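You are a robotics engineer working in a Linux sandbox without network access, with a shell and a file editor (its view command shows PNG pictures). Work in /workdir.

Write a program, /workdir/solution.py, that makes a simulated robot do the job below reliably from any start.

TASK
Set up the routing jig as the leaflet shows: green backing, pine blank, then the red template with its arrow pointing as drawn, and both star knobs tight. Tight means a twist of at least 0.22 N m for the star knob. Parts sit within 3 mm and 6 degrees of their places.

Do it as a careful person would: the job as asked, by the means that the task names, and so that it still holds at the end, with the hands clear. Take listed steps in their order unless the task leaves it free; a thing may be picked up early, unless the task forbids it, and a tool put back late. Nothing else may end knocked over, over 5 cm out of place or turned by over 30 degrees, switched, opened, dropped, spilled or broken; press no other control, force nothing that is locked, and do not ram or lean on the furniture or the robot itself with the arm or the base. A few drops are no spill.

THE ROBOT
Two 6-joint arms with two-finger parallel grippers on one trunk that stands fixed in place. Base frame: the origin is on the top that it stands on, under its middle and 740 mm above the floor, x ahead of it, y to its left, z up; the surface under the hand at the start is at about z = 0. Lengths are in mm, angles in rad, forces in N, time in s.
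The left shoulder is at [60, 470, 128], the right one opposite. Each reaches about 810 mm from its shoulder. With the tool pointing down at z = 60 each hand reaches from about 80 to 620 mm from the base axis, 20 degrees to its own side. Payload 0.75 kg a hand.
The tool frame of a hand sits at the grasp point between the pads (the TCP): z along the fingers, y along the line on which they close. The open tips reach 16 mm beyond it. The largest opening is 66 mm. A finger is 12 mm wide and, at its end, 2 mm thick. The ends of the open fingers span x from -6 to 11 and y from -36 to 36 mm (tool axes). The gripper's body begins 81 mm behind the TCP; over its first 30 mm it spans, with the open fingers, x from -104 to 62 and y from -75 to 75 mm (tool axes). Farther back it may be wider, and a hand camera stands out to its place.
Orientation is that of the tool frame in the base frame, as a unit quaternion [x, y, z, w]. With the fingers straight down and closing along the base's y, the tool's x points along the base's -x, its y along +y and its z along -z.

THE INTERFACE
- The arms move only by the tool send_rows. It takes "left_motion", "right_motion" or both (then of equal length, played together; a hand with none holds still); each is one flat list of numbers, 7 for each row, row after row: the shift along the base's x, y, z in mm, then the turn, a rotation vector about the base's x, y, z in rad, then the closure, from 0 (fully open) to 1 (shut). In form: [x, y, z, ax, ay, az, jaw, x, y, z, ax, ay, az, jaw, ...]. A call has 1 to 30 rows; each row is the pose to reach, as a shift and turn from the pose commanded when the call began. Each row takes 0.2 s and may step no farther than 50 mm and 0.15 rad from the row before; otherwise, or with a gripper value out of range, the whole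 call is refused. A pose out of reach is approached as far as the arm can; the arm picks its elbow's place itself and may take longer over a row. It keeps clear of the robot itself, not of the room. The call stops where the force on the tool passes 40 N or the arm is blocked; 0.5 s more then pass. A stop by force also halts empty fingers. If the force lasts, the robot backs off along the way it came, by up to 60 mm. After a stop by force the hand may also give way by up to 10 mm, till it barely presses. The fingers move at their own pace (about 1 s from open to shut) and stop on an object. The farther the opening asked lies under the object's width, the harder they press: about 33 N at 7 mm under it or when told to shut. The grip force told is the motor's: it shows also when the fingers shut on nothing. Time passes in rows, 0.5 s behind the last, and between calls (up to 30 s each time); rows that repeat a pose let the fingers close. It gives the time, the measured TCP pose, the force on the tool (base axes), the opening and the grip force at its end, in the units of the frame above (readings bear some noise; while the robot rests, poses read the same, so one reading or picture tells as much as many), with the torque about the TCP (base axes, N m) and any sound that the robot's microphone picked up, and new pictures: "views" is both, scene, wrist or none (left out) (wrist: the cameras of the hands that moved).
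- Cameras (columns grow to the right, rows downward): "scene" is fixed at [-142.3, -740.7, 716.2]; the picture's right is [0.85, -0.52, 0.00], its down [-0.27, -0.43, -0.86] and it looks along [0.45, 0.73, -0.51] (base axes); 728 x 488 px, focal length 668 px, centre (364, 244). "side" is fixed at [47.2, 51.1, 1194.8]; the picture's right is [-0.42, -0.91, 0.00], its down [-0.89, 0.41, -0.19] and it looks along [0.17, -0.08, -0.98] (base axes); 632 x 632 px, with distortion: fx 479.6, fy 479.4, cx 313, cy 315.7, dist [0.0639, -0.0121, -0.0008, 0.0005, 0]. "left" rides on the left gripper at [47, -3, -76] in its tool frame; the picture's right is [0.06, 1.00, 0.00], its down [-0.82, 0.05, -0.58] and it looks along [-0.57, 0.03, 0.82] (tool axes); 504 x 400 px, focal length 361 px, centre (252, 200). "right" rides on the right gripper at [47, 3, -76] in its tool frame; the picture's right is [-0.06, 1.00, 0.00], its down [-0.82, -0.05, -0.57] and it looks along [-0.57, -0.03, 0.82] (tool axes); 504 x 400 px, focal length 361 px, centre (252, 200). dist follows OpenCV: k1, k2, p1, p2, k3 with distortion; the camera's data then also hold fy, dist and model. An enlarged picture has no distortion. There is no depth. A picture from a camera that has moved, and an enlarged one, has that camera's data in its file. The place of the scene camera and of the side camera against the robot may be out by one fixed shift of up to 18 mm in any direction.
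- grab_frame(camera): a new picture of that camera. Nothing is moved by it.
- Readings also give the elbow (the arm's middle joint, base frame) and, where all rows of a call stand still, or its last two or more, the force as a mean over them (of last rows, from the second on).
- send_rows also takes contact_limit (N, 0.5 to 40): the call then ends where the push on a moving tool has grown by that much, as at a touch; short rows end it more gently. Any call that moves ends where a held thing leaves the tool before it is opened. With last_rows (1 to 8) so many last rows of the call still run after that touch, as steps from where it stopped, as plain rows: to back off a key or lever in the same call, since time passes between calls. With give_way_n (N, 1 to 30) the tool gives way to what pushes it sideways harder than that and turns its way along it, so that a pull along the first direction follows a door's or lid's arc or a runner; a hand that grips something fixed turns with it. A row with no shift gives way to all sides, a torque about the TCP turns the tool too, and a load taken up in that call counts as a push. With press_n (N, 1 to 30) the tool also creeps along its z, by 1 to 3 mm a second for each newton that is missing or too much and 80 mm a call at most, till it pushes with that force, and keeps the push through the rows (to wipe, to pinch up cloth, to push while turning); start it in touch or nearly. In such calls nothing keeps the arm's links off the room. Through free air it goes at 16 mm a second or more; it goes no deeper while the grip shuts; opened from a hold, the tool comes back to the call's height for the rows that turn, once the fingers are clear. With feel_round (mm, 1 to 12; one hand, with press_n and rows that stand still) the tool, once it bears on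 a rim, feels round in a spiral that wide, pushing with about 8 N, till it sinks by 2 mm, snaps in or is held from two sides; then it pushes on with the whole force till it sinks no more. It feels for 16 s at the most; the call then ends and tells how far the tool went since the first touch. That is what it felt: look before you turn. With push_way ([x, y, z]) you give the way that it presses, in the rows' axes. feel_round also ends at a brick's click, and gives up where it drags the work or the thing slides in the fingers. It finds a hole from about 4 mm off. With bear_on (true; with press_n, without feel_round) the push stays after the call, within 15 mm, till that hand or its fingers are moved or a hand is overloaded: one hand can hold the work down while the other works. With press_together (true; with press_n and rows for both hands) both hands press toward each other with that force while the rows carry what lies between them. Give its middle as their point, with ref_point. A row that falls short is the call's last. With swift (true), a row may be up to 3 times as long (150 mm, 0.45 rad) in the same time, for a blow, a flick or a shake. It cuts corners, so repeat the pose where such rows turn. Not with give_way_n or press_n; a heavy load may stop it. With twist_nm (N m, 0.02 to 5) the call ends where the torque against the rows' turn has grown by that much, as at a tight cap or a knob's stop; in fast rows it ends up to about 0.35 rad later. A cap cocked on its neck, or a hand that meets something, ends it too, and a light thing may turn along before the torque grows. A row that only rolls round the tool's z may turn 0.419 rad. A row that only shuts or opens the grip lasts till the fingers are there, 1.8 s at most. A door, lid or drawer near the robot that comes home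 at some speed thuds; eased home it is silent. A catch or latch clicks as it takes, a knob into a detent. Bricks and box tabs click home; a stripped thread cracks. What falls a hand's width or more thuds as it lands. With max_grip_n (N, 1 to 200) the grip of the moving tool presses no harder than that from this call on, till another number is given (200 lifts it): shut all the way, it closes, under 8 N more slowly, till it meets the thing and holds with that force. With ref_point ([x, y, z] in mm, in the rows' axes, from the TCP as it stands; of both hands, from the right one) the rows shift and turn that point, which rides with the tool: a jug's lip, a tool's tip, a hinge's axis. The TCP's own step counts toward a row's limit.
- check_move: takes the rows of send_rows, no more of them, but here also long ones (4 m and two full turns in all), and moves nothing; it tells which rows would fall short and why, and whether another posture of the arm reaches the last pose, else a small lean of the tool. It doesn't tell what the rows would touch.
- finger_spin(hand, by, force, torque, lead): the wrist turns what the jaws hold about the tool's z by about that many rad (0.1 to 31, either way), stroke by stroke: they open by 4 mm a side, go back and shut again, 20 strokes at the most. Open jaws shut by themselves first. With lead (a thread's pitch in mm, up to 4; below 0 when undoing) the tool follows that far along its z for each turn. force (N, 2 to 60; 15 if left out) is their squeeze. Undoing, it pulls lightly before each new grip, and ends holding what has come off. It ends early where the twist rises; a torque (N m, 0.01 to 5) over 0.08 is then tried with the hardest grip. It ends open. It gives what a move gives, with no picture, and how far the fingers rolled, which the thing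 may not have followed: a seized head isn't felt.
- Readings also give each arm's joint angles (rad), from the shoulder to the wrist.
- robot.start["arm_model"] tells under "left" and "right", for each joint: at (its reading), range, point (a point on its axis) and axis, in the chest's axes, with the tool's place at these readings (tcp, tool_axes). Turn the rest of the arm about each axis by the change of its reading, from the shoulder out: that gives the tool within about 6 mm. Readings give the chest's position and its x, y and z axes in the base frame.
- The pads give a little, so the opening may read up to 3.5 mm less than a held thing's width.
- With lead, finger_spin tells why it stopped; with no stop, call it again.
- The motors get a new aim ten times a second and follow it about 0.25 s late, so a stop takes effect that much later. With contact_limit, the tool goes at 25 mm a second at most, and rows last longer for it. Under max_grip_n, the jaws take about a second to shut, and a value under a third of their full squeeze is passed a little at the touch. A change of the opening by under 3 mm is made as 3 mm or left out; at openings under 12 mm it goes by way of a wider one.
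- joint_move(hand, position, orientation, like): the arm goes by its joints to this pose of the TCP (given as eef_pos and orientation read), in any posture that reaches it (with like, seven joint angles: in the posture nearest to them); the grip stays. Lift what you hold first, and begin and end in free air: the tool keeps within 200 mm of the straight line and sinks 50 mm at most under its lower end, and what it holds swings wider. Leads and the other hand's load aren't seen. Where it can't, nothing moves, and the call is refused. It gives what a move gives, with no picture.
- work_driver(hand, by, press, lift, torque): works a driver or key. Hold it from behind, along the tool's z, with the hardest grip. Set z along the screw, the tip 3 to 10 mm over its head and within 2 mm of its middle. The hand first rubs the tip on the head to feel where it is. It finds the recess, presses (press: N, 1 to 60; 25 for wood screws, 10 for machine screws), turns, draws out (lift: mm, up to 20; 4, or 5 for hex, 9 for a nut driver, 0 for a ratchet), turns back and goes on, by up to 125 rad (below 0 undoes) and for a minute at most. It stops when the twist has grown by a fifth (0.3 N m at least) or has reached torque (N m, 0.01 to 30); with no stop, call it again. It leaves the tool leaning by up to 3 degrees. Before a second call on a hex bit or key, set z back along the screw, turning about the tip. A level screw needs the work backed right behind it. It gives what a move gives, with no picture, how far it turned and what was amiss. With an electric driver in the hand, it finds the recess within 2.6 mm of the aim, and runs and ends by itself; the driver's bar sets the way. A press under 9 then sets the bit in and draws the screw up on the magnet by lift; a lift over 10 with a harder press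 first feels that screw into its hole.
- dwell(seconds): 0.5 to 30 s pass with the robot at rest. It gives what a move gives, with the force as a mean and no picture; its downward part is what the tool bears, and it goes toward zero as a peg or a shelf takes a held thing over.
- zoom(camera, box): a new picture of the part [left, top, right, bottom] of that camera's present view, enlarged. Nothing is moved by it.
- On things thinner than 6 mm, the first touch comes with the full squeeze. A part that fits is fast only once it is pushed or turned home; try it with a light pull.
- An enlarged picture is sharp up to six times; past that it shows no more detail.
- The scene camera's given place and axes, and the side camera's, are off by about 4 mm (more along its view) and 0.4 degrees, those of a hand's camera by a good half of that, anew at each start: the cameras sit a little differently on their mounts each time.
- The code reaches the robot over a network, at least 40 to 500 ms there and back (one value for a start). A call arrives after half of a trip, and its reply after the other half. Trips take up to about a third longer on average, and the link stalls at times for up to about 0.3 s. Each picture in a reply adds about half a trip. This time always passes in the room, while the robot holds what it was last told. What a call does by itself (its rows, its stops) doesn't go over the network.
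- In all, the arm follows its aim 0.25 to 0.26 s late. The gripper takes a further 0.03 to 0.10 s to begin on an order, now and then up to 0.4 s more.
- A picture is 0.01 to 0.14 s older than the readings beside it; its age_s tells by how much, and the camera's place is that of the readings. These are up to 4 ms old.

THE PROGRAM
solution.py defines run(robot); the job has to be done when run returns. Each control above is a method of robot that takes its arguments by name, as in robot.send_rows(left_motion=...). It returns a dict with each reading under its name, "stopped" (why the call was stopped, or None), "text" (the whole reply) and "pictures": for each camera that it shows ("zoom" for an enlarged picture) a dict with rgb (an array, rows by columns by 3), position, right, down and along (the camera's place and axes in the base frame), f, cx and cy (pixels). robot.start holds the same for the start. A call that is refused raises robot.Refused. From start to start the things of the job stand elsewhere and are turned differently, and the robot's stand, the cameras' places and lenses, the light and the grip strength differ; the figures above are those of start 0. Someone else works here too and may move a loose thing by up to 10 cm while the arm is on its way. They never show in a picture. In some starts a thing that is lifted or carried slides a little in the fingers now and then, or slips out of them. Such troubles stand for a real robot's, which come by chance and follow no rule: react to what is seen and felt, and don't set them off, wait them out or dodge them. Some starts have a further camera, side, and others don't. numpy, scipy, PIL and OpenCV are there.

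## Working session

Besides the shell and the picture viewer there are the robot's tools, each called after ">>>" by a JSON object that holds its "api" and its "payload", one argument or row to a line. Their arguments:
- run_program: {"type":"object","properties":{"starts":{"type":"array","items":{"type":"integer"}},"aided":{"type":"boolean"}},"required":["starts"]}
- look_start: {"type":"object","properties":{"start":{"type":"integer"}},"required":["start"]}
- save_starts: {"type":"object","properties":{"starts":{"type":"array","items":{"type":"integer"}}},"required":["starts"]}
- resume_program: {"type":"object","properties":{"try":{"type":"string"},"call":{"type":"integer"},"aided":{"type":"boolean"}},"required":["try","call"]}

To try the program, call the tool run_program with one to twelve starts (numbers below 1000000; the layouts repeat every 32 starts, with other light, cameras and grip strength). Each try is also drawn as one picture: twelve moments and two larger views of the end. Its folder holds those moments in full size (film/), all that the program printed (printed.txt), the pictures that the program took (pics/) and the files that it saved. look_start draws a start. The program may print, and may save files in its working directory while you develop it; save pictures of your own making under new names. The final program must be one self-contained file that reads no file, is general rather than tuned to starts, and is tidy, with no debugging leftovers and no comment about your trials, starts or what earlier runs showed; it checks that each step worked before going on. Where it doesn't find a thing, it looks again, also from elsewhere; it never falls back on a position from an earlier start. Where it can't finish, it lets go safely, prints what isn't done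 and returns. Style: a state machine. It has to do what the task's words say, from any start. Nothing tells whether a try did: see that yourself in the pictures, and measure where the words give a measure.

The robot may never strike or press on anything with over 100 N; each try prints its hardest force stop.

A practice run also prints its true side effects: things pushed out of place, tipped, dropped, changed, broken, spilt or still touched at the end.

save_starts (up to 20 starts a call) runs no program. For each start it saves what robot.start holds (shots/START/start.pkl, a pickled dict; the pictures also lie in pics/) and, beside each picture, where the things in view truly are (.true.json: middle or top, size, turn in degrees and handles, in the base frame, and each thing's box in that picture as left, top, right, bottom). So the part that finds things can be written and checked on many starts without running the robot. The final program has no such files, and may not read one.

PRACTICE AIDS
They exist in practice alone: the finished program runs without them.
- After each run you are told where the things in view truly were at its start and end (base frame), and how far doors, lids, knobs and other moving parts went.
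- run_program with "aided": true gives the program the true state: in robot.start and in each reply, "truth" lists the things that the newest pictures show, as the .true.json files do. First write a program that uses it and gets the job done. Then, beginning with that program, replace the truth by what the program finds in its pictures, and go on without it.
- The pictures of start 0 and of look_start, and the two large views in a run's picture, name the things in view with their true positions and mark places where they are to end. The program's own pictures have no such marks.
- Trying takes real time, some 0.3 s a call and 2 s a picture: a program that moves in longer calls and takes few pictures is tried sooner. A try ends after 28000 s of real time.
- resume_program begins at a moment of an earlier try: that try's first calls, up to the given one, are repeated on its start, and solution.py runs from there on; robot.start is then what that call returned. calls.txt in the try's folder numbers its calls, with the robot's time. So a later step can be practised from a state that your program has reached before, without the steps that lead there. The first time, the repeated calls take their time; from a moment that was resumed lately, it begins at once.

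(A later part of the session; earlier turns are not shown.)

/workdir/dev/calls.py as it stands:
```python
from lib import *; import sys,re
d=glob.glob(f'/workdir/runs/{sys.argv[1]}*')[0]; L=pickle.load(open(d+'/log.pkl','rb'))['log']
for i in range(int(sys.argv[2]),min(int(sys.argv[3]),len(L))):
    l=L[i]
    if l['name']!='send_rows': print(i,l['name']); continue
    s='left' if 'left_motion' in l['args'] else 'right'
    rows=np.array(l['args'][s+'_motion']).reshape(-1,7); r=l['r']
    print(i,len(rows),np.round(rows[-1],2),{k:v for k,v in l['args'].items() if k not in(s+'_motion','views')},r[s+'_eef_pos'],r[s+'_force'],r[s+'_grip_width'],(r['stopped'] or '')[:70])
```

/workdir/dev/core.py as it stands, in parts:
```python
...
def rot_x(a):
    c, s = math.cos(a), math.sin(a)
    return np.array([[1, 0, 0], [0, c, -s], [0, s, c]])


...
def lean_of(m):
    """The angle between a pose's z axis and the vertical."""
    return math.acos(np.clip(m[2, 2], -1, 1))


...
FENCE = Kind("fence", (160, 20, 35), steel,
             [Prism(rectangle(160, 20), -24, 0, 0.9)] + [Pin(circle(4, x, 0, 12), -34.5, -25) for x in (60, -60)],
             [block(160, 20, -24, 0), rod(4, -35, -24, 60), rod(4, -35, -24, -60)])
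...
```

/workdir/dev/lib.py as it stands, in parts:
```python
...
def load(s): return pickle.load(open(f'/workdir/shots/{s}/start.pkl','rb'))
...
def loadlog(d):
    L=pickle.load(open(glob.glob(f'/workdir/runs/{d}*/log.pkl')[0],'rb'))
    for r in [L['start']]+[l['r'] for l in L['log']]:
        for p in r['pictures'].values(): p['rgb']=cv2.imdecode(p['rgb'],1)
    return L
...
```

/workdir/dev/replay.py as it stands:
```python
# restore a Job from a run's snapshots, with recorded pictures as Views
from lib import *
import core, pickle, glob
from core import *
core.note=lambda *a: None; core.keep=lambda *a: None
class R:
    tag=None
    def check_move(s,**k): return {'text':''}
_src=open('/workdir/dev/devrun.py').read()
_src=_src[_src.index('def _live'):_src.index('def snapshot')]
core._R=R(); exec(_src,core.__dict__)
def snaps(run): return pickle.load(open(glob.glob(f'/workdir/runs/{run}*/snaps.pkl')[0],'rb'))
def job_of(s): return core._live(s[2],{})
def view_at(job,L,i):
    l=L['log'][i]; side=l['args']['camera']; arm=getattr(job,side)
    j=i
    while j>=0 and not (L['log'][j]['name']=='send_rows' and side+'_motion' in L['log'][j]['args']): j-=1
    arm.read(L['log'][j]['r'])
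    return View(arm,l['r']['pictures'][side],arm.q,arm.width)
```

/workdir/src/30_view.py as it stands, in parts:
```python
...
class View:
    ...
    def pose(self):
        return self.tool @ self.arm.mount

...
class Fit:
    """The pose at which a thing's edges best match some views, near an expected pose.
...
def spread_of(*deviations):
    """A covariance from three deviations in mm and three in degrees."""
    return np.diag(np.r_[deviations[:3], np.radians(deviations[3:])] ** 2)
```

```bash
cd /workdir/dev; python3 show.py 032_start130 207,211,215,244,248,762 1.0 3; python3 calls.py 032_start130 759 768 | cut -c1-150;  sed -n '/call 200$/,/call 256/p' ../runs/032_start130/out.txt | grep -v "call\|align" | cut -c1-120
```

```text
759 3 [0.   0.   0.   0.   0.   0.   0.53] {} [188.4, 148.5, 21.9] [0.2, -2.3, 0.8] 30.8 
760 7 [ -0.26 -25.8   43.53  -0.    -0.    -0.     0.53] {} [187.7, 123.3, 63.5] [0.6, 2.4, -0.6] 30.8 
761 25 [ 21.6   97.17 -12.47  -1.34   0.32   0.27   0.  ] {} [208.8, 221.0, 53.2] [1.4, -0.2, -0.3] 65.8 
762 grab_frame
763 5 [ -0.24 -18.3  -17.51  -0.03   0.13  -0.     0.33] {} [208.2, 201.6, 35.2] [0.6, 0.8, -0.6] 43.8 
764 4 [-10.07 -19.02 -13.47  -0.     0.01  -0.01   0.33] {} [204.5, 189.7, 31.7] [-3.9, 2.6, 2.9] 43.8 stopped in row 4 (left hand): the force on the 
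765 3 [ 0.32 -0.2   1.06 -0.   -0.    0.    0.33] {} [204.5, 189.8, 31.3] [-1.8, 1.5, 2.4] 43.8 
766 6 [19.03 36.43 30.49 -0.01 -0.01 -0.    0.33] {} [218.2, 224.3, 60.5] [-5.3, -0.1, -1.0] 43.8 
767 25 [ 81.5  223.84 230.65   0.99   0.26   1.24   0.  ] {} [307.8, 448.4, 291.6] [-0.6, -0.4, -0.1] 65.8 
STATE INSERT fence t 414.7
held [-0.03 -0.14  0.04 -0.15  0.09  0.47] s0.89 n0.37 m8.5 w 19.6
held [-0.99  0.07  1.86 -0.02  1.92  0.23] s0.95 n0.39 m11.3 w 19.6
held [-1.88  0.12  2.47 -0.22  1.97  0.19] s0.95 n0.39 m11.6 w 19.6
press  : [-9.6, -2.5, -0.5]
c [ 3. -5.  8.]
held [-0.05  0.15  0.02 -0.05  0.25  0.3 ] s1.00 n0.38 m10.5 w 19.6
held [-0.32  0.18  0.33  0.02  1.11  0.28] s1.00 n0.41 m12.5 w 19.6
held [-0.56  0.19  0.51 -0.21  1.04  0.24] s1.00 n0.42 m12.9 w 19.6
reached [ 3.26 -8.94 -1.1   1.3   0.32 -0.53] [ 3. -5.  8.]
STATE CHECK fence t 436.2
placed fence [ 0.69 -1.16  2.18] 1.2 deg s0.16 n0.63
placed fence [ 3.09  0.45 -0.46] 1.2 deg s0.08 n2.21
STATE SEARCH fence t 445.7
stock fence [(array([368.1, 192.7,  25.7]), 0)] [(0.8, 69)]
STATE CHOOSE fence t 454.1
plan left 0.16 True [368. 193.  43.] [ 3.3  0.  -2. ] [377. 197.  42.]
STATE APPROACH fence t 454.1
near [ 0.12  0.51 -0.95 -0.03 -0.11 -0.2 ] s1.00 n0.64
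STATE GRASP fence t 460.3
shut 19.6 [ 0.17 -0.64  1.49  0.27  0.12 -0.14]
held [ 0.19 -0.01  0.3  -0.02 -0.29 -0.14] s0.94 n0.53 m14.9 w 19.6
held [-0.18  0.02  0.85 -0.23 -0.51 -0.13] s0.94 n0.53 m15.3 w 19.6
held [-0.42  0.03  1.21 -0.37 -0.63 -0.12] s0.94 n0.53 m15.1 w 19.6
STATE CARRY fence t 470.5
STATE INSERT fence t 471.9
held [-0.    0.01 -0.01 -0.06 -0.07  0.03] s0.94 n0.53 m14.3 w 19.6
held [-0.76  0.03  0.53 -0.34 -0.08  0.01] s0.94 n0.53 m15.0 w 19.6
held [-1.46  0.08  1.14 -0.61 -0.21  0.03] s0.94 n0.54 m15.1 w 19.6
press  : [4.7, 5.5, -1.2]
che [-4.  3. 10.]
held [-0.    0.36  0.03  0.1   0.09  0.57] s0.91 n0.54 m10.1 w 19.6
held [-1.7   0.46 -0.55  0.31  1.32  0.69] s0.89 n0.54 m12.5 w 19.6
held [-6.11  0.42 -0.2   1.22  1.56  0.64] s0.91 n0.56 m13.0 w 19.6
reached [-0.97  7.48 -0.59  0.37  0.13 -1.21] [-4.  3. 10.]
STATE CHECK fence t 502.7
placed fence [-0.13  0.25 -1.56] 0.8 deg s0.14 n0.66
placed fence [-2.62  3.2   0.39] 2.5 deg s0.20 n2.19
STATE SEARCH fence t 512.8
stock fence [(array([384.7, 200.1,  38.3]), 176)] [(0.88, 92)]
STATE CHOOSE fence t 521.3
plan left 18.61 False [386. 200.  21.] [  5.2  -0.  -23.3] [190. 112.  80.]
STATE APPROACH fence t 521.3
near [ 2.22  1.49  0.65 -3.    0.98 -0.06] s0.77 n0.58
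STATE GRASP fence t 533.2
shut 19.6 [-1.06  0.36 -0.07 -0.1  -0.07  0.08]
held [ 0.29  0.05  1.58 -0.38  0.02  0.31] s0.52 n0.56 m-0.3 w 19.6
held [ 3.69  0.17 -0.72 -0.12 -0.62  0.45] s0.57 n0.51 m2.0 w 19.6
held [ 0.54  0.25  2.35  0.56 -0.4  -0.15] s0.50 n0.56 m0.3 w 19.6
STATE CARRY fence t 544.5
STATE SET_DOWN fence t 550.5
held [-0.18 -0.12  0.03 -0.02  0.09 -0.01] s0.63 n0.52 m5.4 w 19.6
held [-3.9  -0.1   3.78 -0.56  0.33  0.37] s0.74 n0.56 m8.4 w 19.6
held [-3.92 -0.1   3.79 -0.57  0.32  0.39] s0.73 n0.56 m9.2 w 19.6
set [-0.53  0.46 -0.79] [ 0. -2.  1.]
STATE CHOOSE fence t 558.1
plan right 8.7 False [190. 113.  79.] [-20.6   0.   -0.2] [230.  70.  35.]
STATE APPROACH fence t 558.1
route -4.9 2
near [-0.46  1.27 -1.51  0.82  0.17  0.47] s0.80 n0.60
STATE CHOOSE fence t 570.5
plan right 8.88 False [191. 114.  80.] [26.4  0.  -3.5] [190.  50.  35.]
STATE APPROACH fence t 570.5
near [ 1.3  -0.74 -0.48  0.57  1.75 -0.52] s0.92 n0.54
STATE GRASP fence t 580.5
shut 19.6 [-1.43  0.63  0.46  0.1  -0.15 -0.43]
held [-0.32 -0.4  -0.6  -0.03 -0.06 -0.27] s0.90 n0.40 m4.4 w 19.6
held [-0.38 -0.61 -0.7  -0.31  0.19  0.07] s0.82 n0.41 m4.7 w 19.6
held [-0.46 -0.62 -0.62 -0.35  0.11  0.02] s0.83 n0.42 m5.0 w 19.6
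STATE CARRY fence t 595.7
STATE SET_DOWN fence t 602.4
held [ 0.05 -0.21  0.11 -0.12  0.13  0.07] s0.88 n0.41 m5.1 w 19.6
held [-1.15 -0.48  1.64 -0.45 -1.8   0.07] s0.97 n0.33 m6.9 w 19.6
held [-2.63 -0.53  2.15 -0.36 -1.72  0.1 ] s0.98 n0.45 m8.4 w 19.6
set [ 0.58  5.09 14.44] [-0.  3. 11.]
STATE CHOOSE fence t 610.1
plan left 0.11 True [191.  56.  50.] [ 3.3  0.  -2. ] [377. 197.  42.]
STATE APPROACH fence t 610.1
near [-1.47 -3.06 -1.95  3.1  -8.76  0.18] s0.90 n0.62
STATE GRASP fence t 618.2
shut 19.6 [ 1.42  1.55  1.4  -0.14  0.16  0.17]
held [ 0.03  0.37 -0.38  0.12 -1.59 -0.64] s0.93 n0.55 m9.6 w 19.6
held [ 2.16  0.49  2.47  0.5  -4.67 -0.4 ] s1.00 n0.53 m14.7 w 19.6
held [ 1.73  0.52  3.06  0.92 -4.87 -0.36] s0.98 n0.53 m15.3 w 19.6
STATE CARRY fence t 628.1
STATE INSERT fence t 631.9
held [-0.06 -0.17 -0.01 -0.01  0.18 -0.1 ] s0.98 n0.52 m13.7 w 19.6
held [-1.46 -0.16 -0.08 -0.02  0.86 -0.15] s1.00 n0.55 m16.0 w 19.6
held [-2.35 -0.12  0.35  0.09  0.94 -0.16] s1.00 n0.56 m16.5 w 19.6
press it sank and bears again, or is held from two sides : [-0.1, 0.1, -8.5]
ch [ 0.  1. -0.]
held [-0.04 -0.03  0.03  0.04  0.23  0.07] s1.00 n0.55 m13.7 w 19.6
held [-2.28  0.08 -1.24  0.3   2.16  0.16] s1.00 n0.54 m15.8 w 19.6
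held [-2.84  0.1  -0.96  0.56  2.2   0.18] s1.00 n0.54 m16.2 w 19.6
reached [ 4.21  0.28 -0.03  0.13  1.49  0.03] [ 0.  1. -0.]
STATE CHECK fence t 643.5
placed fence [ 0.28  0.16 -0.16] 0.2 deg s1.00 n0.62
STATE CHOOSE fence t 644.7
plan left 1.32 True [409. -81.  40.] [-0.7  0.  -0.5] [303. 242.  44.]
STATE APPROACH left peg t 644.7
near [ 0.69  0.22  0.1   0.23 -0.05  0.08] s0.97 n1.00
STATE GRASP left peg t 648.4
shut 10.6 [-1.91 -0.2  -1.98  0.17 -0.4  -0.01]
held [ 0.    0.19 -0.47  0.02  0.09  0.02] s0.94 n0.61 m20.8 w 10.6
held [ 0.2   0.2  -0.81  0.07 -0.02  0.05] s0.96 n0.61 m21.1 w 10.6
held [ 0.22  0.2  -0.84  0.08 -0.04  0.05] s0.96 n0.61 m21.1 w 10.6
STATE CARRY left peg t 662.1
STATE INSERT left peg t 665.9
held [ 0.19  0.06 -0.02  0.09  0.26 -0.02] s0.99 n0.62 m18.9 w 10.6
held [ 0.31  0.06 -0.26  0.15  0.33  0.04] s0.99 n0.62 m19.3 w 10.6
held [ 0.31  0.06 -0.26  0.17  0.33  0.07] s0.99 n0.62 m19.2 w 10.6
press it sank and bears again, or is held from two sides : [0.1, 1.4, -13.6]
ch [-1.  1.  3.]
held [-0.38  0.11 -0.19  0.03  0.08 -0.01] s0.48 n0.62 m3.6 w 10.6
held [-1.79  0.05  1.58 -0.21  3.09  0.04] s0.66 n0.63 m10.8 w 10.6
held [-2.38  0.05  2.55 -0.55  2.5   0.01] s0.66 n0.63 m10.8 w 10.6
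reached [ 3.23  0.37 -0.76 -0.02  1.56 -0.07] [-1.  1.  3.]
STATE CHECK left peg t 678.0
placed left peg [-0.37  0.36  0.47] 0.7 deg s0.74 n1.00
STATE CHOOSE left peg t 679.8
plan left 2.3 True [486. 201.  35.] [3.3 0.  7.5] [304. 152.  44.]
STATE APPROACH right peg t 679.8
near [-2.38 -0.22 -1.64 -0.03  0.93 -0.  ] s0.45 n1.00
STATE SEARCH right peg t 687.0
stock peg [] []
route -2.8 1
stock template [(array([381. , 374.8,  15.9]), 0)] [(1.0, 212)]
stock backing [(array([484.1, 485.5,   6. ]), 0)] [(0.95, 150)]
stock blank [(array([ 305.6, -130.8,    9.5]), 0)] [(0.99, 98)]
stock fence [] []
stock collar [(array([153.2, 381. ,   5. ]), 0), (array([191.7, -44. ,   8. ]), 0)] [(0.91, 41), (0.72, 22)]
stock knob [(array([486.4, 201.4,  12. ]), 0), (array([126.4,  -5.9,  12. ]), 0)] [(0.85, 96), (0.82, 23)]
stock peg [(array([231.8, -17.6,  23.2]), 0)] [(0.78, 51)]
STATE CHOOSE right peg t 753.5
plan left 0.01 True [232. -18.  43.] [ 3.3  0.  -1. ] [304. 152.  44.]
STATE APPROACH right peg t 753.5
near [ 0.07  0.28 -3.79  0.22  0.34 -0.07] s0.70 n1.00
STATE GRASP right peg t 766.9
shut 10.6 [-0.05 -0.51 -1.2   0.26 -0.03 -0.1 ]
held [-0.18  0.15 -0.47 -0.08  0.22  0.01] s0.62 n0.51 m6.4 w 10.6
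held [ 0.05  0.13 -0.89 -0.11  0.18  0.01] s0.64 n0.51 m6.9 w 10.6
held [ 0.09  0.13 -0.97 -0.12  0.16  0.01] s0.64 n0.51 m6.9 w 10.6
STATE CARRY right peg t 777.6
STATE INSERT right peg t 780.6
held [ 0.04  0.05 -0.05  0.08 -0.03 -0.  ] s0.93 n0.52 m14.0 w 10.6
held [ 0.72 -0.04 -1.39  0.02 -0.15 -0.  ] s0.98 n0.51 m15.3 w 10.6
held [ 0.78 -0.05 -1.5   0.01 -0.16 -0.  ] s0.97 n0.51 m15.4 w 10.6
press it sank and bears again, or is held from two sides : [-0.1, 0.0, -13.0]
c [-0.  1.  1.]
held [-0.55  0.03 -0.24  0.2   0.09  0.  ] s0.75 n0.50 m6.0 w 10.3
held [-1.24  0.09  0.81 -0.58 -1.48 -0.  ] s0.91 n0.46 m10.5 w 10.3
held [-1.31  0.08  0.94 -0.47 -1.53  0.01] s0.92 n0.46 m10.6 w 10.3
reached [ 2.11  0.55 -0.42  0.72 -2.4  -0.01] [-0.  1.  1.]
STATE CHECK right peg t 793.7
placed right peg [ 1.24 -1.37 -2.33] 3.2 deg s0.87 n1.00
STATE CHOOSE right peg t 794.9
plan left 0.81 True [484. 486.  12.] [3.3 0.  8.2] [338. 197.  30.]
STATE APPROACH backing t 794.9
near [ 0.69  0.52 -0.04 -0.32 -0.13 -0.09] s0.97 n0.61
STATE GRASP backing t 799.6
shut 55.0 [-0.26 -2.03 -0.24  0.02  0.1   0.08]
held [-0.31  0.09 -0.21 -0.1  -0.15 -0.02] s0.95 n0.59 m17.4 w 55.0
held [-0.51  0.07 -0.06 -0.19 -0.13 -0.02] s0.95 n0.59 m17.8 w 55.0
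held [-0.5   0.06 -0.04 -0.22 -0.15 -0.02] s0.97 n0.59 m18.1 w 55.0
STATE CARRY backing t 811.9
STATE INSERT backing t 817.5
held [-0.01  0.13 -0.01 -0.02  0.08  0.14] s0.95 n0.59 m19.2 w 55.0
held [ 0.13  0.1  -0.2  -0.08  0.1   0.13] s0.95 n0.59 m19.2 w 55.0
held [ 0.18  0.1  -0.21 -0.07  0.08  0.14] s0.93 n0.59 m19.2 w 55.0
down 21.5 [ 0.68  0.22 20.57] [-1.  0. -1.]
held [-0.01 -0.05 -0.02 -0.02  0.01 -0.  ] s0.93 n0.59 m19.6 w 55.0
held [ 0.06 -0.07 -0.11 -0.07  0.02 -0.  ] s0.93 n0.59 m19.6 w 55.0
held [ 0.08 -0.06 -0.13 -0.04  0.02  0.  ] s0.93 n0.59 m19.6 w 55.0
reached [-0.24  0.64 20.6   0.02  0.22  0.02] [-1.  0. -1.]
STATE CHECK backing t 839.4
placed backing [-0.02  0.46 -1.33] 0.3 deg s0.94 n0.32
STATE CHOOSE backing t 840.6
plan right 6.79 False [ 306. -131.   19.] [3.3 0.  6.5] [349.  -8.  39.]
STATE APPROACH blank t 840.6
near [ 1.07 -0.91  0.64 -0.03 -0.23 -0.24] s1.00 n0.62
STATE GRASP blank t 848.1
shut 55.0 [-0.05  0.22 -0.76  0.03 -0.01 -0.15]
held [-0.42 -0.57 -0.68  0.13  0.26 -0.03] s0.95 n0.58 m13.7 w 55.0
held [-0.3  -0.53 -1.12  0.22  0.37 -0.03] s0.95 n0.58 m15.1 w 55.0
held [-0.23 -0.53 -1.17  0.24  0.37 -0.03] s0.95 n0.58 m15.2 w 55.0
STATE CARRY blank t 857.0
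STATE SET_DOWN blank t 859.0
held [ 0.03  0.01 -0.03  0.01  0.   -0.02] s0.98 n0.58 m18.7 w 55.0
held [ 0.44  0.02 -0.51  0.01  0.01 -0.02] s0.98 n0.58 m18.7 w 55.0
held [ 0.47  0.03 -0.56  0.03  0.01 -0.02] s0.98 n0.58 m18.8 w 55.0
set [1.17 1.68 2.08] [-2. -4.  7.]
STATE CHOOSE blank t 867.3
plan left 0.89 True [351.  -6.  41.] [-3.3  0.   6.5] [338. 197.  49.]
STATE APPROACH blank t 867.3
near [ 1.89 -0.23 -2.07  0.03  0.22  0.13] s1.00 n0.62
STATE GRASP blank t 875.4
shut 55.0 [ 0.14 -0.19 -1.38 -0.01  0.04  0.02]
held [-0.1   0.15 -0.17 -0.11 -0.03 -0.01] s0.98 n0.59 m19.1 w 55.0
held [-0.08  0.12 -0.24 -0.22 -0.01 -0.01] s0.98 n0.59 m19.2 w 55.0
held [-0.08  0.11 -0.24 -0.25 -0.01 -0.01] s0.98 n0.59 m19.3 w 55.0
STATE CARRY blank t 890.2
STATE INSERT blank t 895.1
held [-0.01  0.   -0.02 -0.07  0.01  0.02] s0.92 n0.59 m14.7 w 55.0
held [ 0.03 -0.03 -0.08 -0.17  0.01  0.03] s0.90 n0.59 m14.4 w 55.0
held [ 0.05 -0.04 -0.08 -0.17  0.01  0.03] s0.90 n0.59 m14.4 w 55.0
down 8 [ 0.54  0.37 11.69] [-1. -0. -1.]
press it sank and bears again, or is held from two sides : [-0.4, -0.3, -8.5]
c [-0.  1.  4.]
held [-0.14  0.1  -0.01  0.28  0.53 -0.04] s0.97 n0.59 m14.2 w 55.0
held [-0.65  0.18 -0.16  0.58  0.86 -0.04] s0.97 n0.59 m16.3 w 55.0
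held [-0.67  0.2  -0.14  0.64  0.86 -0.04] s0.97 n0.59 m16.3 w 55.0
reached [-2.11 -0.71  2.03 -0.53 -0.27 -0.05] [-0.  1.  4.]
STATE CHECK blank t 913.9
placed blank [0.98 0.2  0.53] 0.3 deg s0.89 n0.60
STATE CHOOSE blank t 915.1
plan left 1.11 True [381. 375.  20.] [3.3 0.  8.8] [339. 197.  57.]
STATE APPROACH template t 915.1
near [-0.16 -0.21 -0.19 -0.01 -0.31 -0.03] s1.00 n0.63
STATE GRASP template t 919.4
shut 53.0 [-0.46 -0.53  0.57  0.2   0.08 -0.14]
held [ 0.08  0.11 -0.57 -0.15  0.15  0.18] s0.93 n0.63 m47.4 w 53.0
held [ 0.42  0.01 -0.99 -0.34  0.19  0.15] s0.92 n0.63 m47.7 w 53.0
held [ 0.4   0.01 -0.97 -0.36  0.2   0.15] s0.93 n0.63 m47.9 w 53.0
STATE CARRY template t 929.0
STATE INSERT template t 933.8
held [ 0.11 -0.   -0.03 -0.01 -0.14  0.04] s0.98 n0.63 m50.8 w 53.0
held [ 0.28 -0.01 -0.21 -0.04 -0.15  0.05] s0.97 n0.63 m50.8 w 53.0
held [ 0.27 -0.01 -0.19 -0.03 -0.16  0.05] s0.97 n0.63 m50.9 w 53.0
press  : [-0.8, 1.7, 0.1]
che [ 5.  1. 10.]
held [-0.89  0.12 -0.41  0.01  0.11 -1.76] s0.92 n0.65 m34.6 w 53.2
held [-1.29  0.14 -0.04  0.03  0.1  -1.79] s0.93 n0.64 m47.6 w 53.2
held [-1.29  0.14 -0.03  0.03  0.1  -1.79] s0.93 n0.64 m47.6 w 53.2
reached [-0.19 -0.33  1.06  0.73 -0.65 -0.48] [ 5.  1. 10.]
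STATE CHECK template t 965.4
placed template [-0.83 -0.43  0.58] 0.4 deg s0.93 n0.64
STATE CHOOSE template t 966.6
plan left 1.31 True [192. -44.  13.] [5.2 0.  6.8] [338. 276.  67.]
STATE APPROACH left collar t 966.6
near [ 0.13  0.37 -0.91  0.22 -0.89 -0.17] s1.00 n1.00
STATE GRASP left collar t 971.8
shut 20.2 [ 0.05  0.18 -1.83 -0.03 -0.19  0.12]
held [-0.05  0.16  0.32  0.02  0.14  0.02] s0.75 n0.73 m9.6 w 20.2
held [-0.13  0.2   0.5   0.2   0.13  0.02] s0.74 n0.73 m9.9 w 20.2
held [-0.14  0.25  0.54  0.46  0.1   0.01] s0.75 n0.72 m10.1 w 20.2
STATE CARRY left collar t 983.7
STOPPED stopped in row 6 (left hand): the held thing left the tool; the commanded pose is now the measured one
STATE RECOVER left collar t 986.2
STATE SEARCH left collar t 988.8
stock collar [(array([186.5, -21.8,   5. ]), 0), (array([153.2, 381. ,   5. ]), 0)] [(0.89, 36)]
STATE CHOOSE left collar t 1000.2
plan left 1.86 True [187. -22.  10.] [5.2 0.  8.1] [338. 276.  67.]
STATE APPROACH left collar t 1000.2
near [ 0.26  0.31 -0.15  0.14 -0.75 -0.03] s1.00 n1.00
STATE GRASP left collar t 1009.9
shut 20.9 [-1.11  0.03  1.66 -0.04 -0.19  0.03]
held [0.03 0.17 0.32 0.04 0.04 0.03] s0.80 n0.72 m10.1 w 20.9
held [-0.06  0.21  0.53  0.16 -0.03  0.02] s0.80 n0.73 m10.4 w 20.9
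held [-0.07  0.21  0.56  0.21 -0.05  0.  ] s0.78 n0.72 m10.2 w 20.9
STATE CARRY left collar t 1020.0
STATE INSERT left collar t 1024.3
held [ 0.    0.01  0.07 -0.02  0.1  -0.  ] s0.98 n0.72 m16.4 w 20.9
held [-0.05 -0.01  0.03 -0.12  0.62 -0.01] s0.98 n0.72 m16.7 w 20.9
held [-0.06 -0.02  0.03 -0.14  0.63 -0.  ] s0.98 n0.72 m16.7 w 20.9
press it sank and bears again, or is held from two sides : [-0.1, 0.4, -17.8]
c [ 0. -2.  5.]
held [ 0.01  0.04 -0.06  0.04 -0.04  0.01] s0.63 n0.72 m8.4 w 20.9
held [ 0.18  0.05 -0.49  0.2   0.04  0.02] s0.61 n0.73 m7.8 w 20.9
held [  0.47   0.29   1.6    0.73 -10.66   0.14] s0.66 n0.80 m6.9 w 20.9
reached [ 0.37  0.07  0.27 -0.04 -0.45 -0.21] [ 0. -2.  5.]
STATE CHECK left collar t 1037.0
placed left collar [ 0.17 -0.21  2.33] 2.5 deg s0.99 n1.00
STATE CHOOSE left collar t 1038.6
plan left 2.66 True [153. 381.  10.] [6.9 0.  7. ] [339. 117.  67.]
STATE APPROACH right collar t 1038.6
near [-0.35 -0.07 -0.48  0.   -0.03 -0.  ] s1.00 n1.00
STATE GRASP right collar t 1042.3
shut 20.7 [-0.49 -0.01  0.41  0.05 -0.26  0.07]
held [ 0.11  0.18 -0.02  0.   -0.    0.01] s0.86 n0.78 m10.4 w 20.7
held [ 0.13  0.18 -0.07 -0.01  0.01  0.01] s0.86 n0.78 m10.4 w 20.7
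held [ 0.16  0.16 -0.11 -0.12 -0.03 -0.01] s0.86 n0.77 m10.1 w 20.7
STATE CARRY right collar t 1051.9
STOPPED stopped in row 7 (left hand): the held thing left the tool; the commanded pose is now the measured one
STATE RECOVER right collar t 1054.6
STATE SEARCH right collar t 1057.2
stock collar [(array([247.9, 268.7,   5. ]), 0)] [(0.88, 42)]
STATE CHOOSE right collar t 1068.2
plan left 1.11 True [248. 269.  10.] [3.3 0.  8.8] [339. 117.  67.]
STATE APPROACH right collar t 1068.2
near [-0.02  0.57  0.33 -0.12 -0.43  0.18] s0.94 n1.00
STATE GRASP right collar t 1078.0
shut 19.6 [-0.71 -0.43  0.21  0.11 -0.29  0.13]
held [0.18 0.2  0.06 0.03 0.06 0.01] s0.95 n0.69 m16.0 w 19.6
held [0.19 0.22 0.03 0.13 0.11 0.  ] s0.95 n0.69 m16.1 w 19.6
held [0.19 0.24 0.01 0.19 0.12 0.  ] s0.95 n0.69 m16.1 w 19.6
STATE CARRY right collar t 1087.7
STATE INSERT right collar t 1091.8
held [ 0.05 -0.01  0.03  0.01 -0.   -0.  ] s0.91 n0.69 m13.3 w 19.6
held [ 0.02  0.    0.11  0.05 -0.05 -0.  ] s0.90 n0.69 m13.2 w 19.6
held [ 0.01  0.01  0.11  0.1  -0.04 -0.  ] s0.90 n0.69 m13.2 w 19.6
press it sank and bears again, or is held from two sides : [-2.4, 2.2, -18.0]
c [ 1. -2.  4.]
held [-0.08  0.01  0.05 -0.02  0.16  0.  ] s0.60 n0.69 m5.9 w 19.6
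held [-0.15 -0.   -0.13 -0.09  1.07  0.  ] s0.61 n0.68 m6.2 w 19.6
held [-0.14 -0.03 -0.17 -0.2   1.11  0.  ] s0.61 n0.68 m6.2 w 19.6
reached [-0.42 -0.33 -0.05  0.22 -1.59  0.09] [ 1. -2.  4.]
STATE CHECK right collar t 1106.6
placed right collar [-0.42  0.4   1.23] 0.2 deg s0.79 n1.00
STATE CHOOSE right collar t 1107.8
plan left 7.12 False [126.  -6.  24.] [8.4 0.  0.9] [190.  90.  24.]
STATE APPROACH left knob t 1107.8
near [-1.38 -0.74  0.12  0.   -0.28 -0.16] s0.83 n1.00
STATE GRASP left knob t 1111.3
shut 30.8 [-1.3  -0.78  0.43  0.25 -0.1   0.09]
held [ 0.04  0.06  0.15 -0.01 -0.23  0.32] s1.00 n0.82 m21.8 w 30.8
held [ 0.07  0.06  0.14 -0.15 -0.88  0.26] s1.00 n0.82 m21.8 w 30.8
held [ 0.08  0.06  0.14 -0.28 -0.94  0.2 ] s1.00 n0.82 m21.8 w 30.8
STATE CARRY left knob t 1123.8
STATE SET_DOWN left knob t 1127.0
held [-0.09  0.02  0.02 -0.04 -0.02 -0.04] s1.00 n0.82 m22.2 w 30.8
held [-0.13  0.01  0.16 -0.26 -0.51 -0.13] s1.00 n0.82 m22.4 w 30.8
held [-0.13  0.    0.16 -0.49 -0.56 -0.23] s1.00 n0.82 m22.4 w 30.8
set [ 0.08 -1.76  0.28] [ 0. -5.  7.]
STATE CHOOSE left knob t 1134.7
plan left 0.01 True [190.  88.  24.] [0. 0. 2.] [338. 276.  91.]
STATE APPROACH left knob t 1134.7
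near [ 0.37 -0.   -0.97 -0.05  0.95 -0.16] s0.86 n1.00
STATE GRASP left knob t 1137.1
shut 30.8 [ 0.09 -0.34  0.94 -0.08 -0.11  0.03]
held [ 0.02  0.14  0.09 -0.05  0.55  0.1 ] s0.76 n0.69 m18.9 w 30.8
held [-0.12  0.13  0.24 -0.33  0.9  -0.11] s0.74 n0.69 m19.2 w 30.8
held [ 0.03  0.13  0.03 -0.27  0.82 -0.03] s0.80 n0.67 m19.9 w 30.8
STATE CARRY left knob t 1146.6
INJECT knob 1 8 [248. 134.  86.]
STOPPED injected drop
STATE RECOVER left knob t 1148.8
STATE SEARCH left knob t 1151.8
stock knob [(array([141. , 125.3,  11.4]), 179), (array([486.4, 201.4,  12. ]), 0)] [(0.88, 45)]
STATE CHOOSE left knob t 1163.1
plan left 7.7 False [486. 201.  24.] [-2.6  0.   4.2] [450. 470.  24.]
STATE APPROACH left knob t 1163.1
near [-0.51 -0.31  1.32  0.98 -1.48 -0.74] s0.70 n1.00
STATE GRASP left knob t 1174.8
shut 30.8 [-0.31  0.14  1.01 -0.24 -0.01  0.38]
held [-1.09  0.19 -1.91  0.17 -2.37 -0.06] s0.92 n0.76 m15.4 w 30.8
held [-0.59  0.2  -2.62  0.51 -2.98  0.3 ] s0.95 n0.74 m23.4 w 30.8
held [-0.57  0.24 -2.64  0.73 -3.02  0.6 ] s0.96 n0.74 m24.2 w 30.8
STATE CARRY left knob t 1186.0
STATE SET_DOWN left knob t 1189.8
held [0.06 0.01 0.02 0.05 0.01 0.09] s0.95 n0.74 m24.0 w 30.8
held [0.06 0.04 0.02 0.22 0.02 0.33] s0.95 n0.74 m24.2 w 30.8
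held [0.04 0.05 0.05 0.24 0.02 0.4 ] s0.95 n0.74 m24.3 w 30.8
set [ 2.33 -0.27  1.51] [-4. -0. 10.]
STATE CHOOSE left knob t 1199.2
plan left 0.03 True [453. 470.  24.] [0. 0. 2.] [338. 276.  91.]
STATE APPROACH left knob t 1199.2
near [ 1.3  -0.01  0.64 -0.28  0.17 -0.22] s0.83 n1.00
STATE GRASP left knob t 1202.4
shut 30.8 [-0.32  0.34 -0.66 -0.01 -0.07  0.29]
held [-0.05  0.17 -1.21 -0.01  0.11  0.15] s0.84 n0.69 m19.5 w 30.8
held [ 0.23  0.15 -1.76 -0.01  0.33  0.15] s0.85 n0.69 m20.7 w 30.8
held [ 0.26  0.15 -1.81  0.04  0.33  0.19] s0.84 n0.69 m20.8 w 30.8
STATE CARRY left knob t 1213.5
STATE INSERT left knob t 1216.6
held [ 0.08  0.01 -0.11  0.03  0.02  0.05] s0.69 n0.69 m15.0 w 30.8
held [ 0.36 -0.   -0.62  0.13  0.19  0.06] s0.74 n0.69 m15.7 w 30.8
held [ 0.37 -0.   -0.64  0.14  0.18  0.08] s0.73 n0.69 m15.4 w 30.8
down 2 [-0.02 -0.4   6.56] [-5.  2. 10.]
pull [-0.19 -0.39  5.74] [-0.05  0.04  0.21] [ 2. -1. -7.]
pull [-0.19 -0.39  5.74] [-0.05 -0.04  0.34] [  4.  -2. -13.]
STATE TIGHTEN left knob t 1230.7
stroke -2.89 0.1 31.0 [-0.4 -0.1  0.6] [-2.  1. -1.]
stroke -2.88 0.06 31.0 [ 0.2 -0.3  0.4] [-0. -0.  0.]
stroke -2.87 0.04 31.0 [ 0.3 -0.1  0.1] [0. 0. 1.]
stroke -2.88 0.07 31.0 [ 0.5 -0.4 -0.1] [-0. -1.  1.]
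stroke -2.88 0.05 31.0 [-0.  -0.3 -0.5] [-0. -0.  0.]
stroke -2.88 0.08 31.0 [-0.2 -0.  -0.5] [-3. -0. -0.]
twist 0.35 31.0 0.285
twist 0.42 31.0 0.355
twist 0.49 31.0 0.425
stroke 1.0 0.49 31.0 [-1.  -0.3 -0.2] [-1. -0. -1.]
STATE CHECK left knob t 1289.7
placed left knob [-0.61 -0.03  0.99] 0.4 deg s0.74 n1.00
STATE CHOOSE left knob t 1290.9
plan left 18.75 False [141. 125.  -1.] [  0.    7.6 -30.6] [190. 158.  18.]
STATE APPROACH right knob t 1290.9
near [ 0.17  0.38 -0.81  0.38 -0.31 -0.42] s0.96 n0.83
STATE GRASP right knob t 1300.3
shut 16.3 [-0.    0.34  0.38 -0.14  0.    0.25]
held [ 0.21  0.14 -0.43 -0.08  0.32 -0.31] s0.74 n0.69 m9.1 w 16.3
held [ 0.52  0.07 -1.44 -0.16  0.45 -0.33] s0.76 n0.69 m9.7 w 16.3
held [ 0.55  0.07 -1.5  -0.24  0.43 -0.39] s0.78 n0.70 m10.1 w 16.3
STATE CARRY right knob t 1308.5
INJECT knob 22 34 [174. 172.  57.]
STOPPED injected drop
STATE RECOVER right knob t 1314.8
STATE SEARCH right knob t 1317.8
stock knob [(array([118. , 170.2,  10.5]), 180)] [(0.91, 47)]
STATE CHOOSE right knob t 1330.3
plan left 18.72 False [118. 170.  -2.] [  0.    7.6 -30.6] [190. 182.  18.]
STATE APPROACH right knob t 1330.3
near [-0.05 -0.05 -1.2  -0.51 -0.14 -0.5 ] s0.95 n0.99
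STATE GRASP right knob t 1338.5
shut 15.8 [-0.21 -0.19 -0.   -0.09 -0.07 -0.12]
held [-0.57  0.72 -0.46 -0.29  0.26 -1.51] s0.76 n0.67 m4.1 w 15.8
held [-0.39  0.39 -0.8  -1.64 -0.1  -2.06] s0.77 n0.67 m6.4 w 15.8
held [-0.34 -0.85 -0.9  -6.   -0.23 -3.68] s0.91 n0.67 m10.6 w 15.8
STATE CARRY right knob t 1348.1
STATE SET_DOWN right knob t 1353.0
held [ 0.14 -0.02  0.09  0.06  0.08  0.  ] s0.91 n0.67 m13.3 w 15.8
held [-0.06  0.03  0.54  0.16  0.35 -0.01] s0.91 n0.67 m13.7 w 15.8
held [-0.08  0.05  0.61  0.24  0.35  0.01] s0.89 n0.67 m13.6 w 15.8
set [-0.04  0.11  0.33] [ 1. -2.  8.]
STATE CHOOSE right knob t 1359.5
plan left 10.33 False [190. 182.  18.] [ 9.8  0.  -1. ] [150. 190.  24.]
STATE APPROACH right knob t 1359.5
route -2.9 2
near [-1.    2.81  2.21 -1.28 -0.27  7.08] s0.94 n1.00
STATE GRASP right knob t 1366.2
STOPPED stopped in row 4 (left hand): the force on the tool passed its limit at 49 N (the readings are from after the st
STATE RECOVER right knob t 1369.3
STATE SEARCH right knob t 1372.3
route -3.3 2
route -2.4 1
stock template [] []
stock backing [] []
stock blank [] []
stock fence [] []
stock peg [] []
stock collar [] []
stock knob [(array([191.8, 170.6,  16.9]), 91)] [(0.95, 27)]
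STATE CHOOSE right knob t 1430.5
STATE FINISH right knob t 1430.5
```

View /workdir/tmp/show.png

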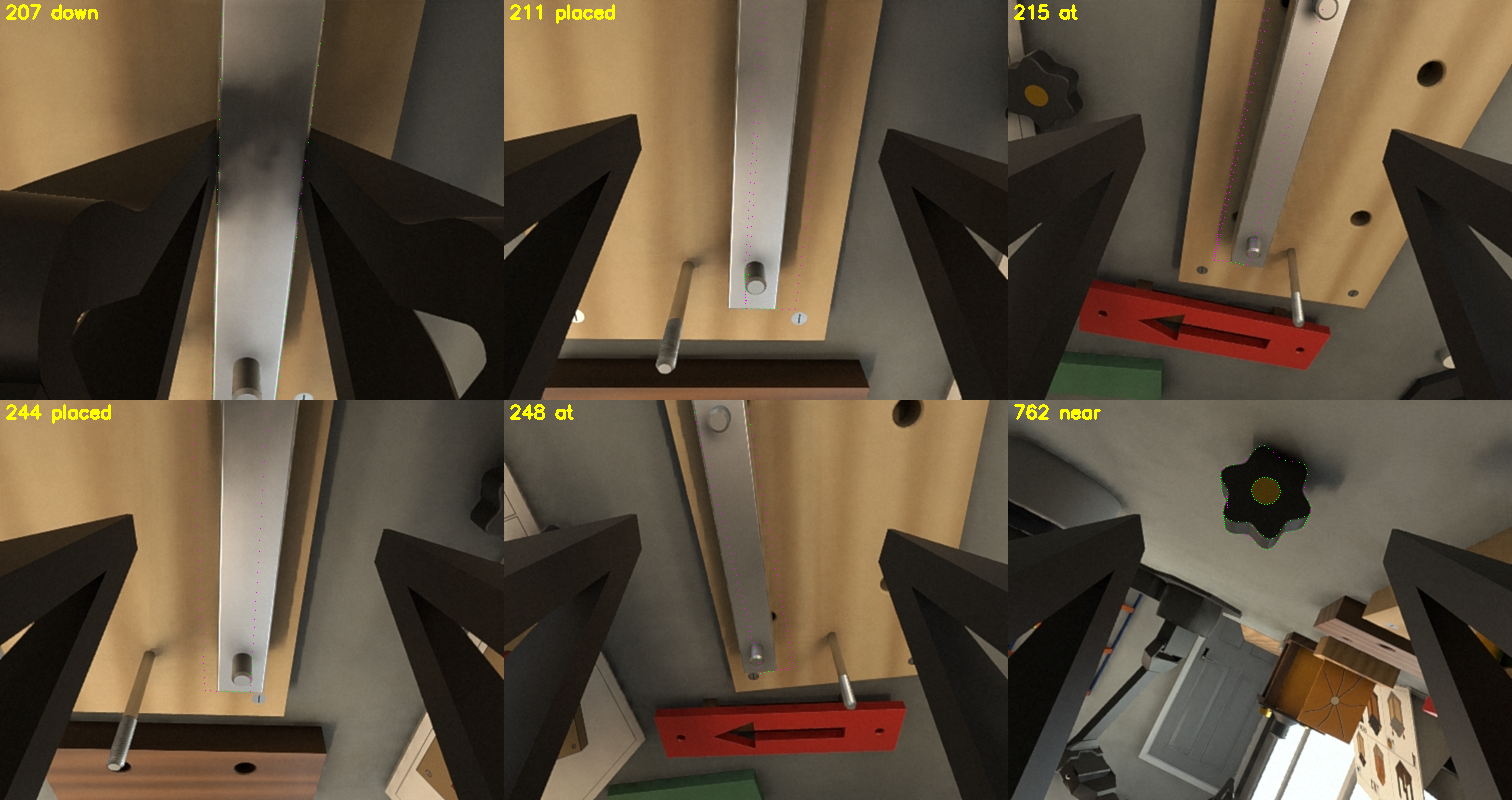

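```bash
cd /workdir/dev; cat > an62.py <<'E'
from replay import *; import sys,glob,os
FLIP=pose([0,0,-24],rot_x(math.pi)); rows=[]
for d in sorted(sum((glob.glob(f'/workdir/runs/{r}*') for r in sys.argv[1:]),[])):
    run=os.path.basename(d); L=loadlog(run); S=snaps(run); base=S[0][0]
    K=pickle.load(open(d+'/kept.pkl','rb'))
    for j,n,T in K:
        if n!='fence' or L['log'][j]['tag'] not in('near','placed') : continue
        s=[s for s in S if s[0]-base<=j][-1]; job=job_of(s); v=view_at(job,L,j)
        a,b=[Fit(FENCE,T@F,spread_of(1,1,1,1,1,1),[v],tries=40) for F in (np.eye(4),FLIP)]
        rows.append((b.merit-a.merit,run[:12],j,L['log'][j]['tag'],round(lean_of(T)*57.3),round(a.merit),round(a.support,2),round(b.support,2)))
rows.sort(reverse=True); print(len(rows))
for r in rows[:22]: print('%.1f'%r[0],*r[1:])
print(np.round(np.percentile([r[0] for r in rows],[10,50,75]),1))
E
python3 an62.py 027 031 032; sed -n '/^class Pin/,/^class /p;/^class Fit/,$p' ../src/30_view.py
```

```text
110
0.8 031_start98 43 near 131 1 0.47 0.46
0.0 032_start146 89 placed 144 -1000000000 0.0 0.0
0.0 032_start146 71 near 146 -1000000000 0.0 0.0
0.0 032_start141 121 placed 143 -1000000000 0.0 0.0
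0.0 032_start141 102 near 144 -1000000000 0.0 0.0
0.0 032_start141 81 near 104 -1000000000 0.0 0.0
0.0 032_start141 65 near 87 -1000000000 0.0 0.0
0.0 032_start141 42 near 142 -1000000000 0.0 0.0
0.0 032_start135 63 placed 143 -1000000000 0.0 0.0
0.0 032_start135 43 near 145 -1000000000 0.0 0.0
0.0 032_start130 319 placed 147 -1000000000 0.0 0.0
0.0 032_start130 299 near 153 -1000000000 0.0 0.0
0.0 032_start130 277 near 173 -1000000000 0.0 0.0
0.0 032_start130 274 near 114 -1000000000 0.0 0.0
0.0 032_start130 254 near 75 -1000000000 0.0 0.0
0.0 032_start130 244 placed 144 -1000000000 0.0 0.0
0.0 032_start130 221 near 145 -1000000000 0.0 0.0
0.0 032_start130 211 placed 157 -1000000000 0.0 0.0
0.0 032_start130 191 near 146 -1000000000 0.0 0.0
0.0 032_start130 172 near 176 -1000000000 0.0 0.0
0.0 032_start130 156 near 92 -1000000000 0.0 0.0
0.0 032_start130 108 placed 144 -1000000000 0.0 0.0
[0. 0. 0.]
class Pin(Prism):
    """A rod under a thing, which shows only from the side."""

    def edges(self, eye):
        side_on = abs(eye[1]) > 2 * (eye[2] - self.high)
        return tuple(part[:len(part) * int(side_on)] for part in super().edges(eye))


class Silhouette:
class Fit:
    """The pose at which a thing's edges best match some views, near an expected pose.

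    spread is the covariance of that pose, as a shift and turn in the thing's own frame.
    Light makes an outline look a little wider or narrower: that is a seventh unknown.
    """

    SWELL = 0.25

    def __init__(self, kind, expected, spread, views, hulls=(), tries=24, widest=30):
        self.pose, self.spread, self.information = expected, spread, np.zeros((6, 6))
        self.support, self.seen, self.merit = 0.0, 0.0, -1e9
        masks = [view.without(hulls) for view in views]
        prior = np.eye(7) / self.SWELL ** 2
        prior[:6, :6] = np.linalg.inv(spread)
        draws = np.random.default_rng(0).standard_normal((tries, 7)) @ np.linalg.cholesky(np.linalg.inv(prior)).T
        for scale in (1.0, 0.3, 0.05):
            found = [Edges(kind, self.pose, view, free, spread * scale ** 2, widest)
                     for view, free in zip(views, masks)]
            found = [e for e in found if e.count]
            if sum(e.count for e in found) < 12:
                return
            slope, offsets, values, weight, wide = (
                np.concatenate([getattr(e, name) for e in found])
                for name in ("slope", "offsets", "values", "weight", "doubt"))
            here = np.r_[six_of(inverse(expected) @ self.pose), 0]
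            moves = np.vstack([np.zeros(7), draws[:int(tries * scale ** 2)] * scale])
            for width in np.geomspace(max(min(np.median(wide), widest / 2) * 0.6, 0.8), 0.6, 9):
                misses = offsets - (moves @ slope.T)[..., None]
                share = values * np.exp(-0.5 * (misses / width) ** 2)
                match = share.sum(2)
                share *= (weight / (match + 0.08))[..., None] / (width ** 2 + 0.3)
                information = np.einsum("tn,ni,nj->tij", share.sum(2), slope, slope, optimize=True)
                pull = (share * misses).sum(2) @ slope - (moves + here) @ prior
                moves += np.linalg.solve(information + prior, pull[..., None])[..., 0]
            stray = (((moves + here) @ prior) * (moves + here)).sum(1)
            best = int(np.argmax(np.log1p(match / 0.15) @ weight - stray))
            self.pose = self.pose @ nudge(moves[best, :6])
        self.spread = np.linalg.inv(information[best] + prior)[:6, :6]
        self.information = np.linalg.inv(self.spread) - prior[:6, :6]
        self.support = float(np.average(match[best] > 0.12, weights=weight))
        self.seen = sum(e.count / e.total for e in found)
        self.merit = float(weight @ (np.minimum(match[best], 0.5) - 0.15) - stray[best] / 4)


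def spread_of(*deviations):
    """A covariance from three deviations in mm and three in degrees."""
    return np.diag(np.r_[deviations[:3], np.radians(deviations[3:])] ** 2)
```

```bash
cd /workdir; ls; ls dev src; wc -l src/*.py; cat dev/build.py
```

```text
dev
out.txt
pics
runs
shots
solution.py
src
start0
tmp
dev:
an1.py
an10.py
an11.py
an12.py
an13.py
an14.py
an2.py
an20.py
an21.py
an22.py
an23.py
an24.py
an25.py
an3.py
an30.py
an31.py
an32.py
an33.py
an4.py
an40.py
an41.py
an42.py
an5.py
an50.py
an51.py
an52.py
an53.py
an54.py
an55.py
an56.py
an57.py
an58.py
an59.py
an6.py
an60.py
an61.py
an62.py
an7.py
an8.py
an9.py
b.sh
bases.json
bases.py
brief.py
build.py
c.sh
calls.py
core.py
cover.py
crop.py
devrun.py
ed.py
ef.py
exp2.py
exp3.py
exp4.py
exp5.py
exp6.py
exp7.py
exp8.py
exp9.py
feels.py
fitbase.py
guard.pkl
inject
kin.py
lib.py
logger.py
maps.py
moves.py
oor.py
plantest.py
refit.py
replay.py
resume.txt
show.py
slip.py
state016.py
tools_montage.py

src:
10_geom.py
20_arm.py
30_view.py
40_things.py
50_find.py
55_detect.py
60_plan.py
70_job.py
    97 src/10_geom.py
   288 src/20_arm.py
   289 src/30_view.py
   167 src/40_things.py
   137 src/50_find.py
   153 src/55_detect.py
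   412 src/60_plan.py
   542 src/70_job.py
  2085 total
import sys,glob
parts=sorted(glob.glob('/workdir/src/[0-9]*.py'))
s=''.join(open(p).read() for p in parts)
open('/workdir/dev/core.py','w').write(s)
for e in sys.argv[1:]: s+='\n'+open(e).read()
open('/workdir/solution.py','w').write(s)
```

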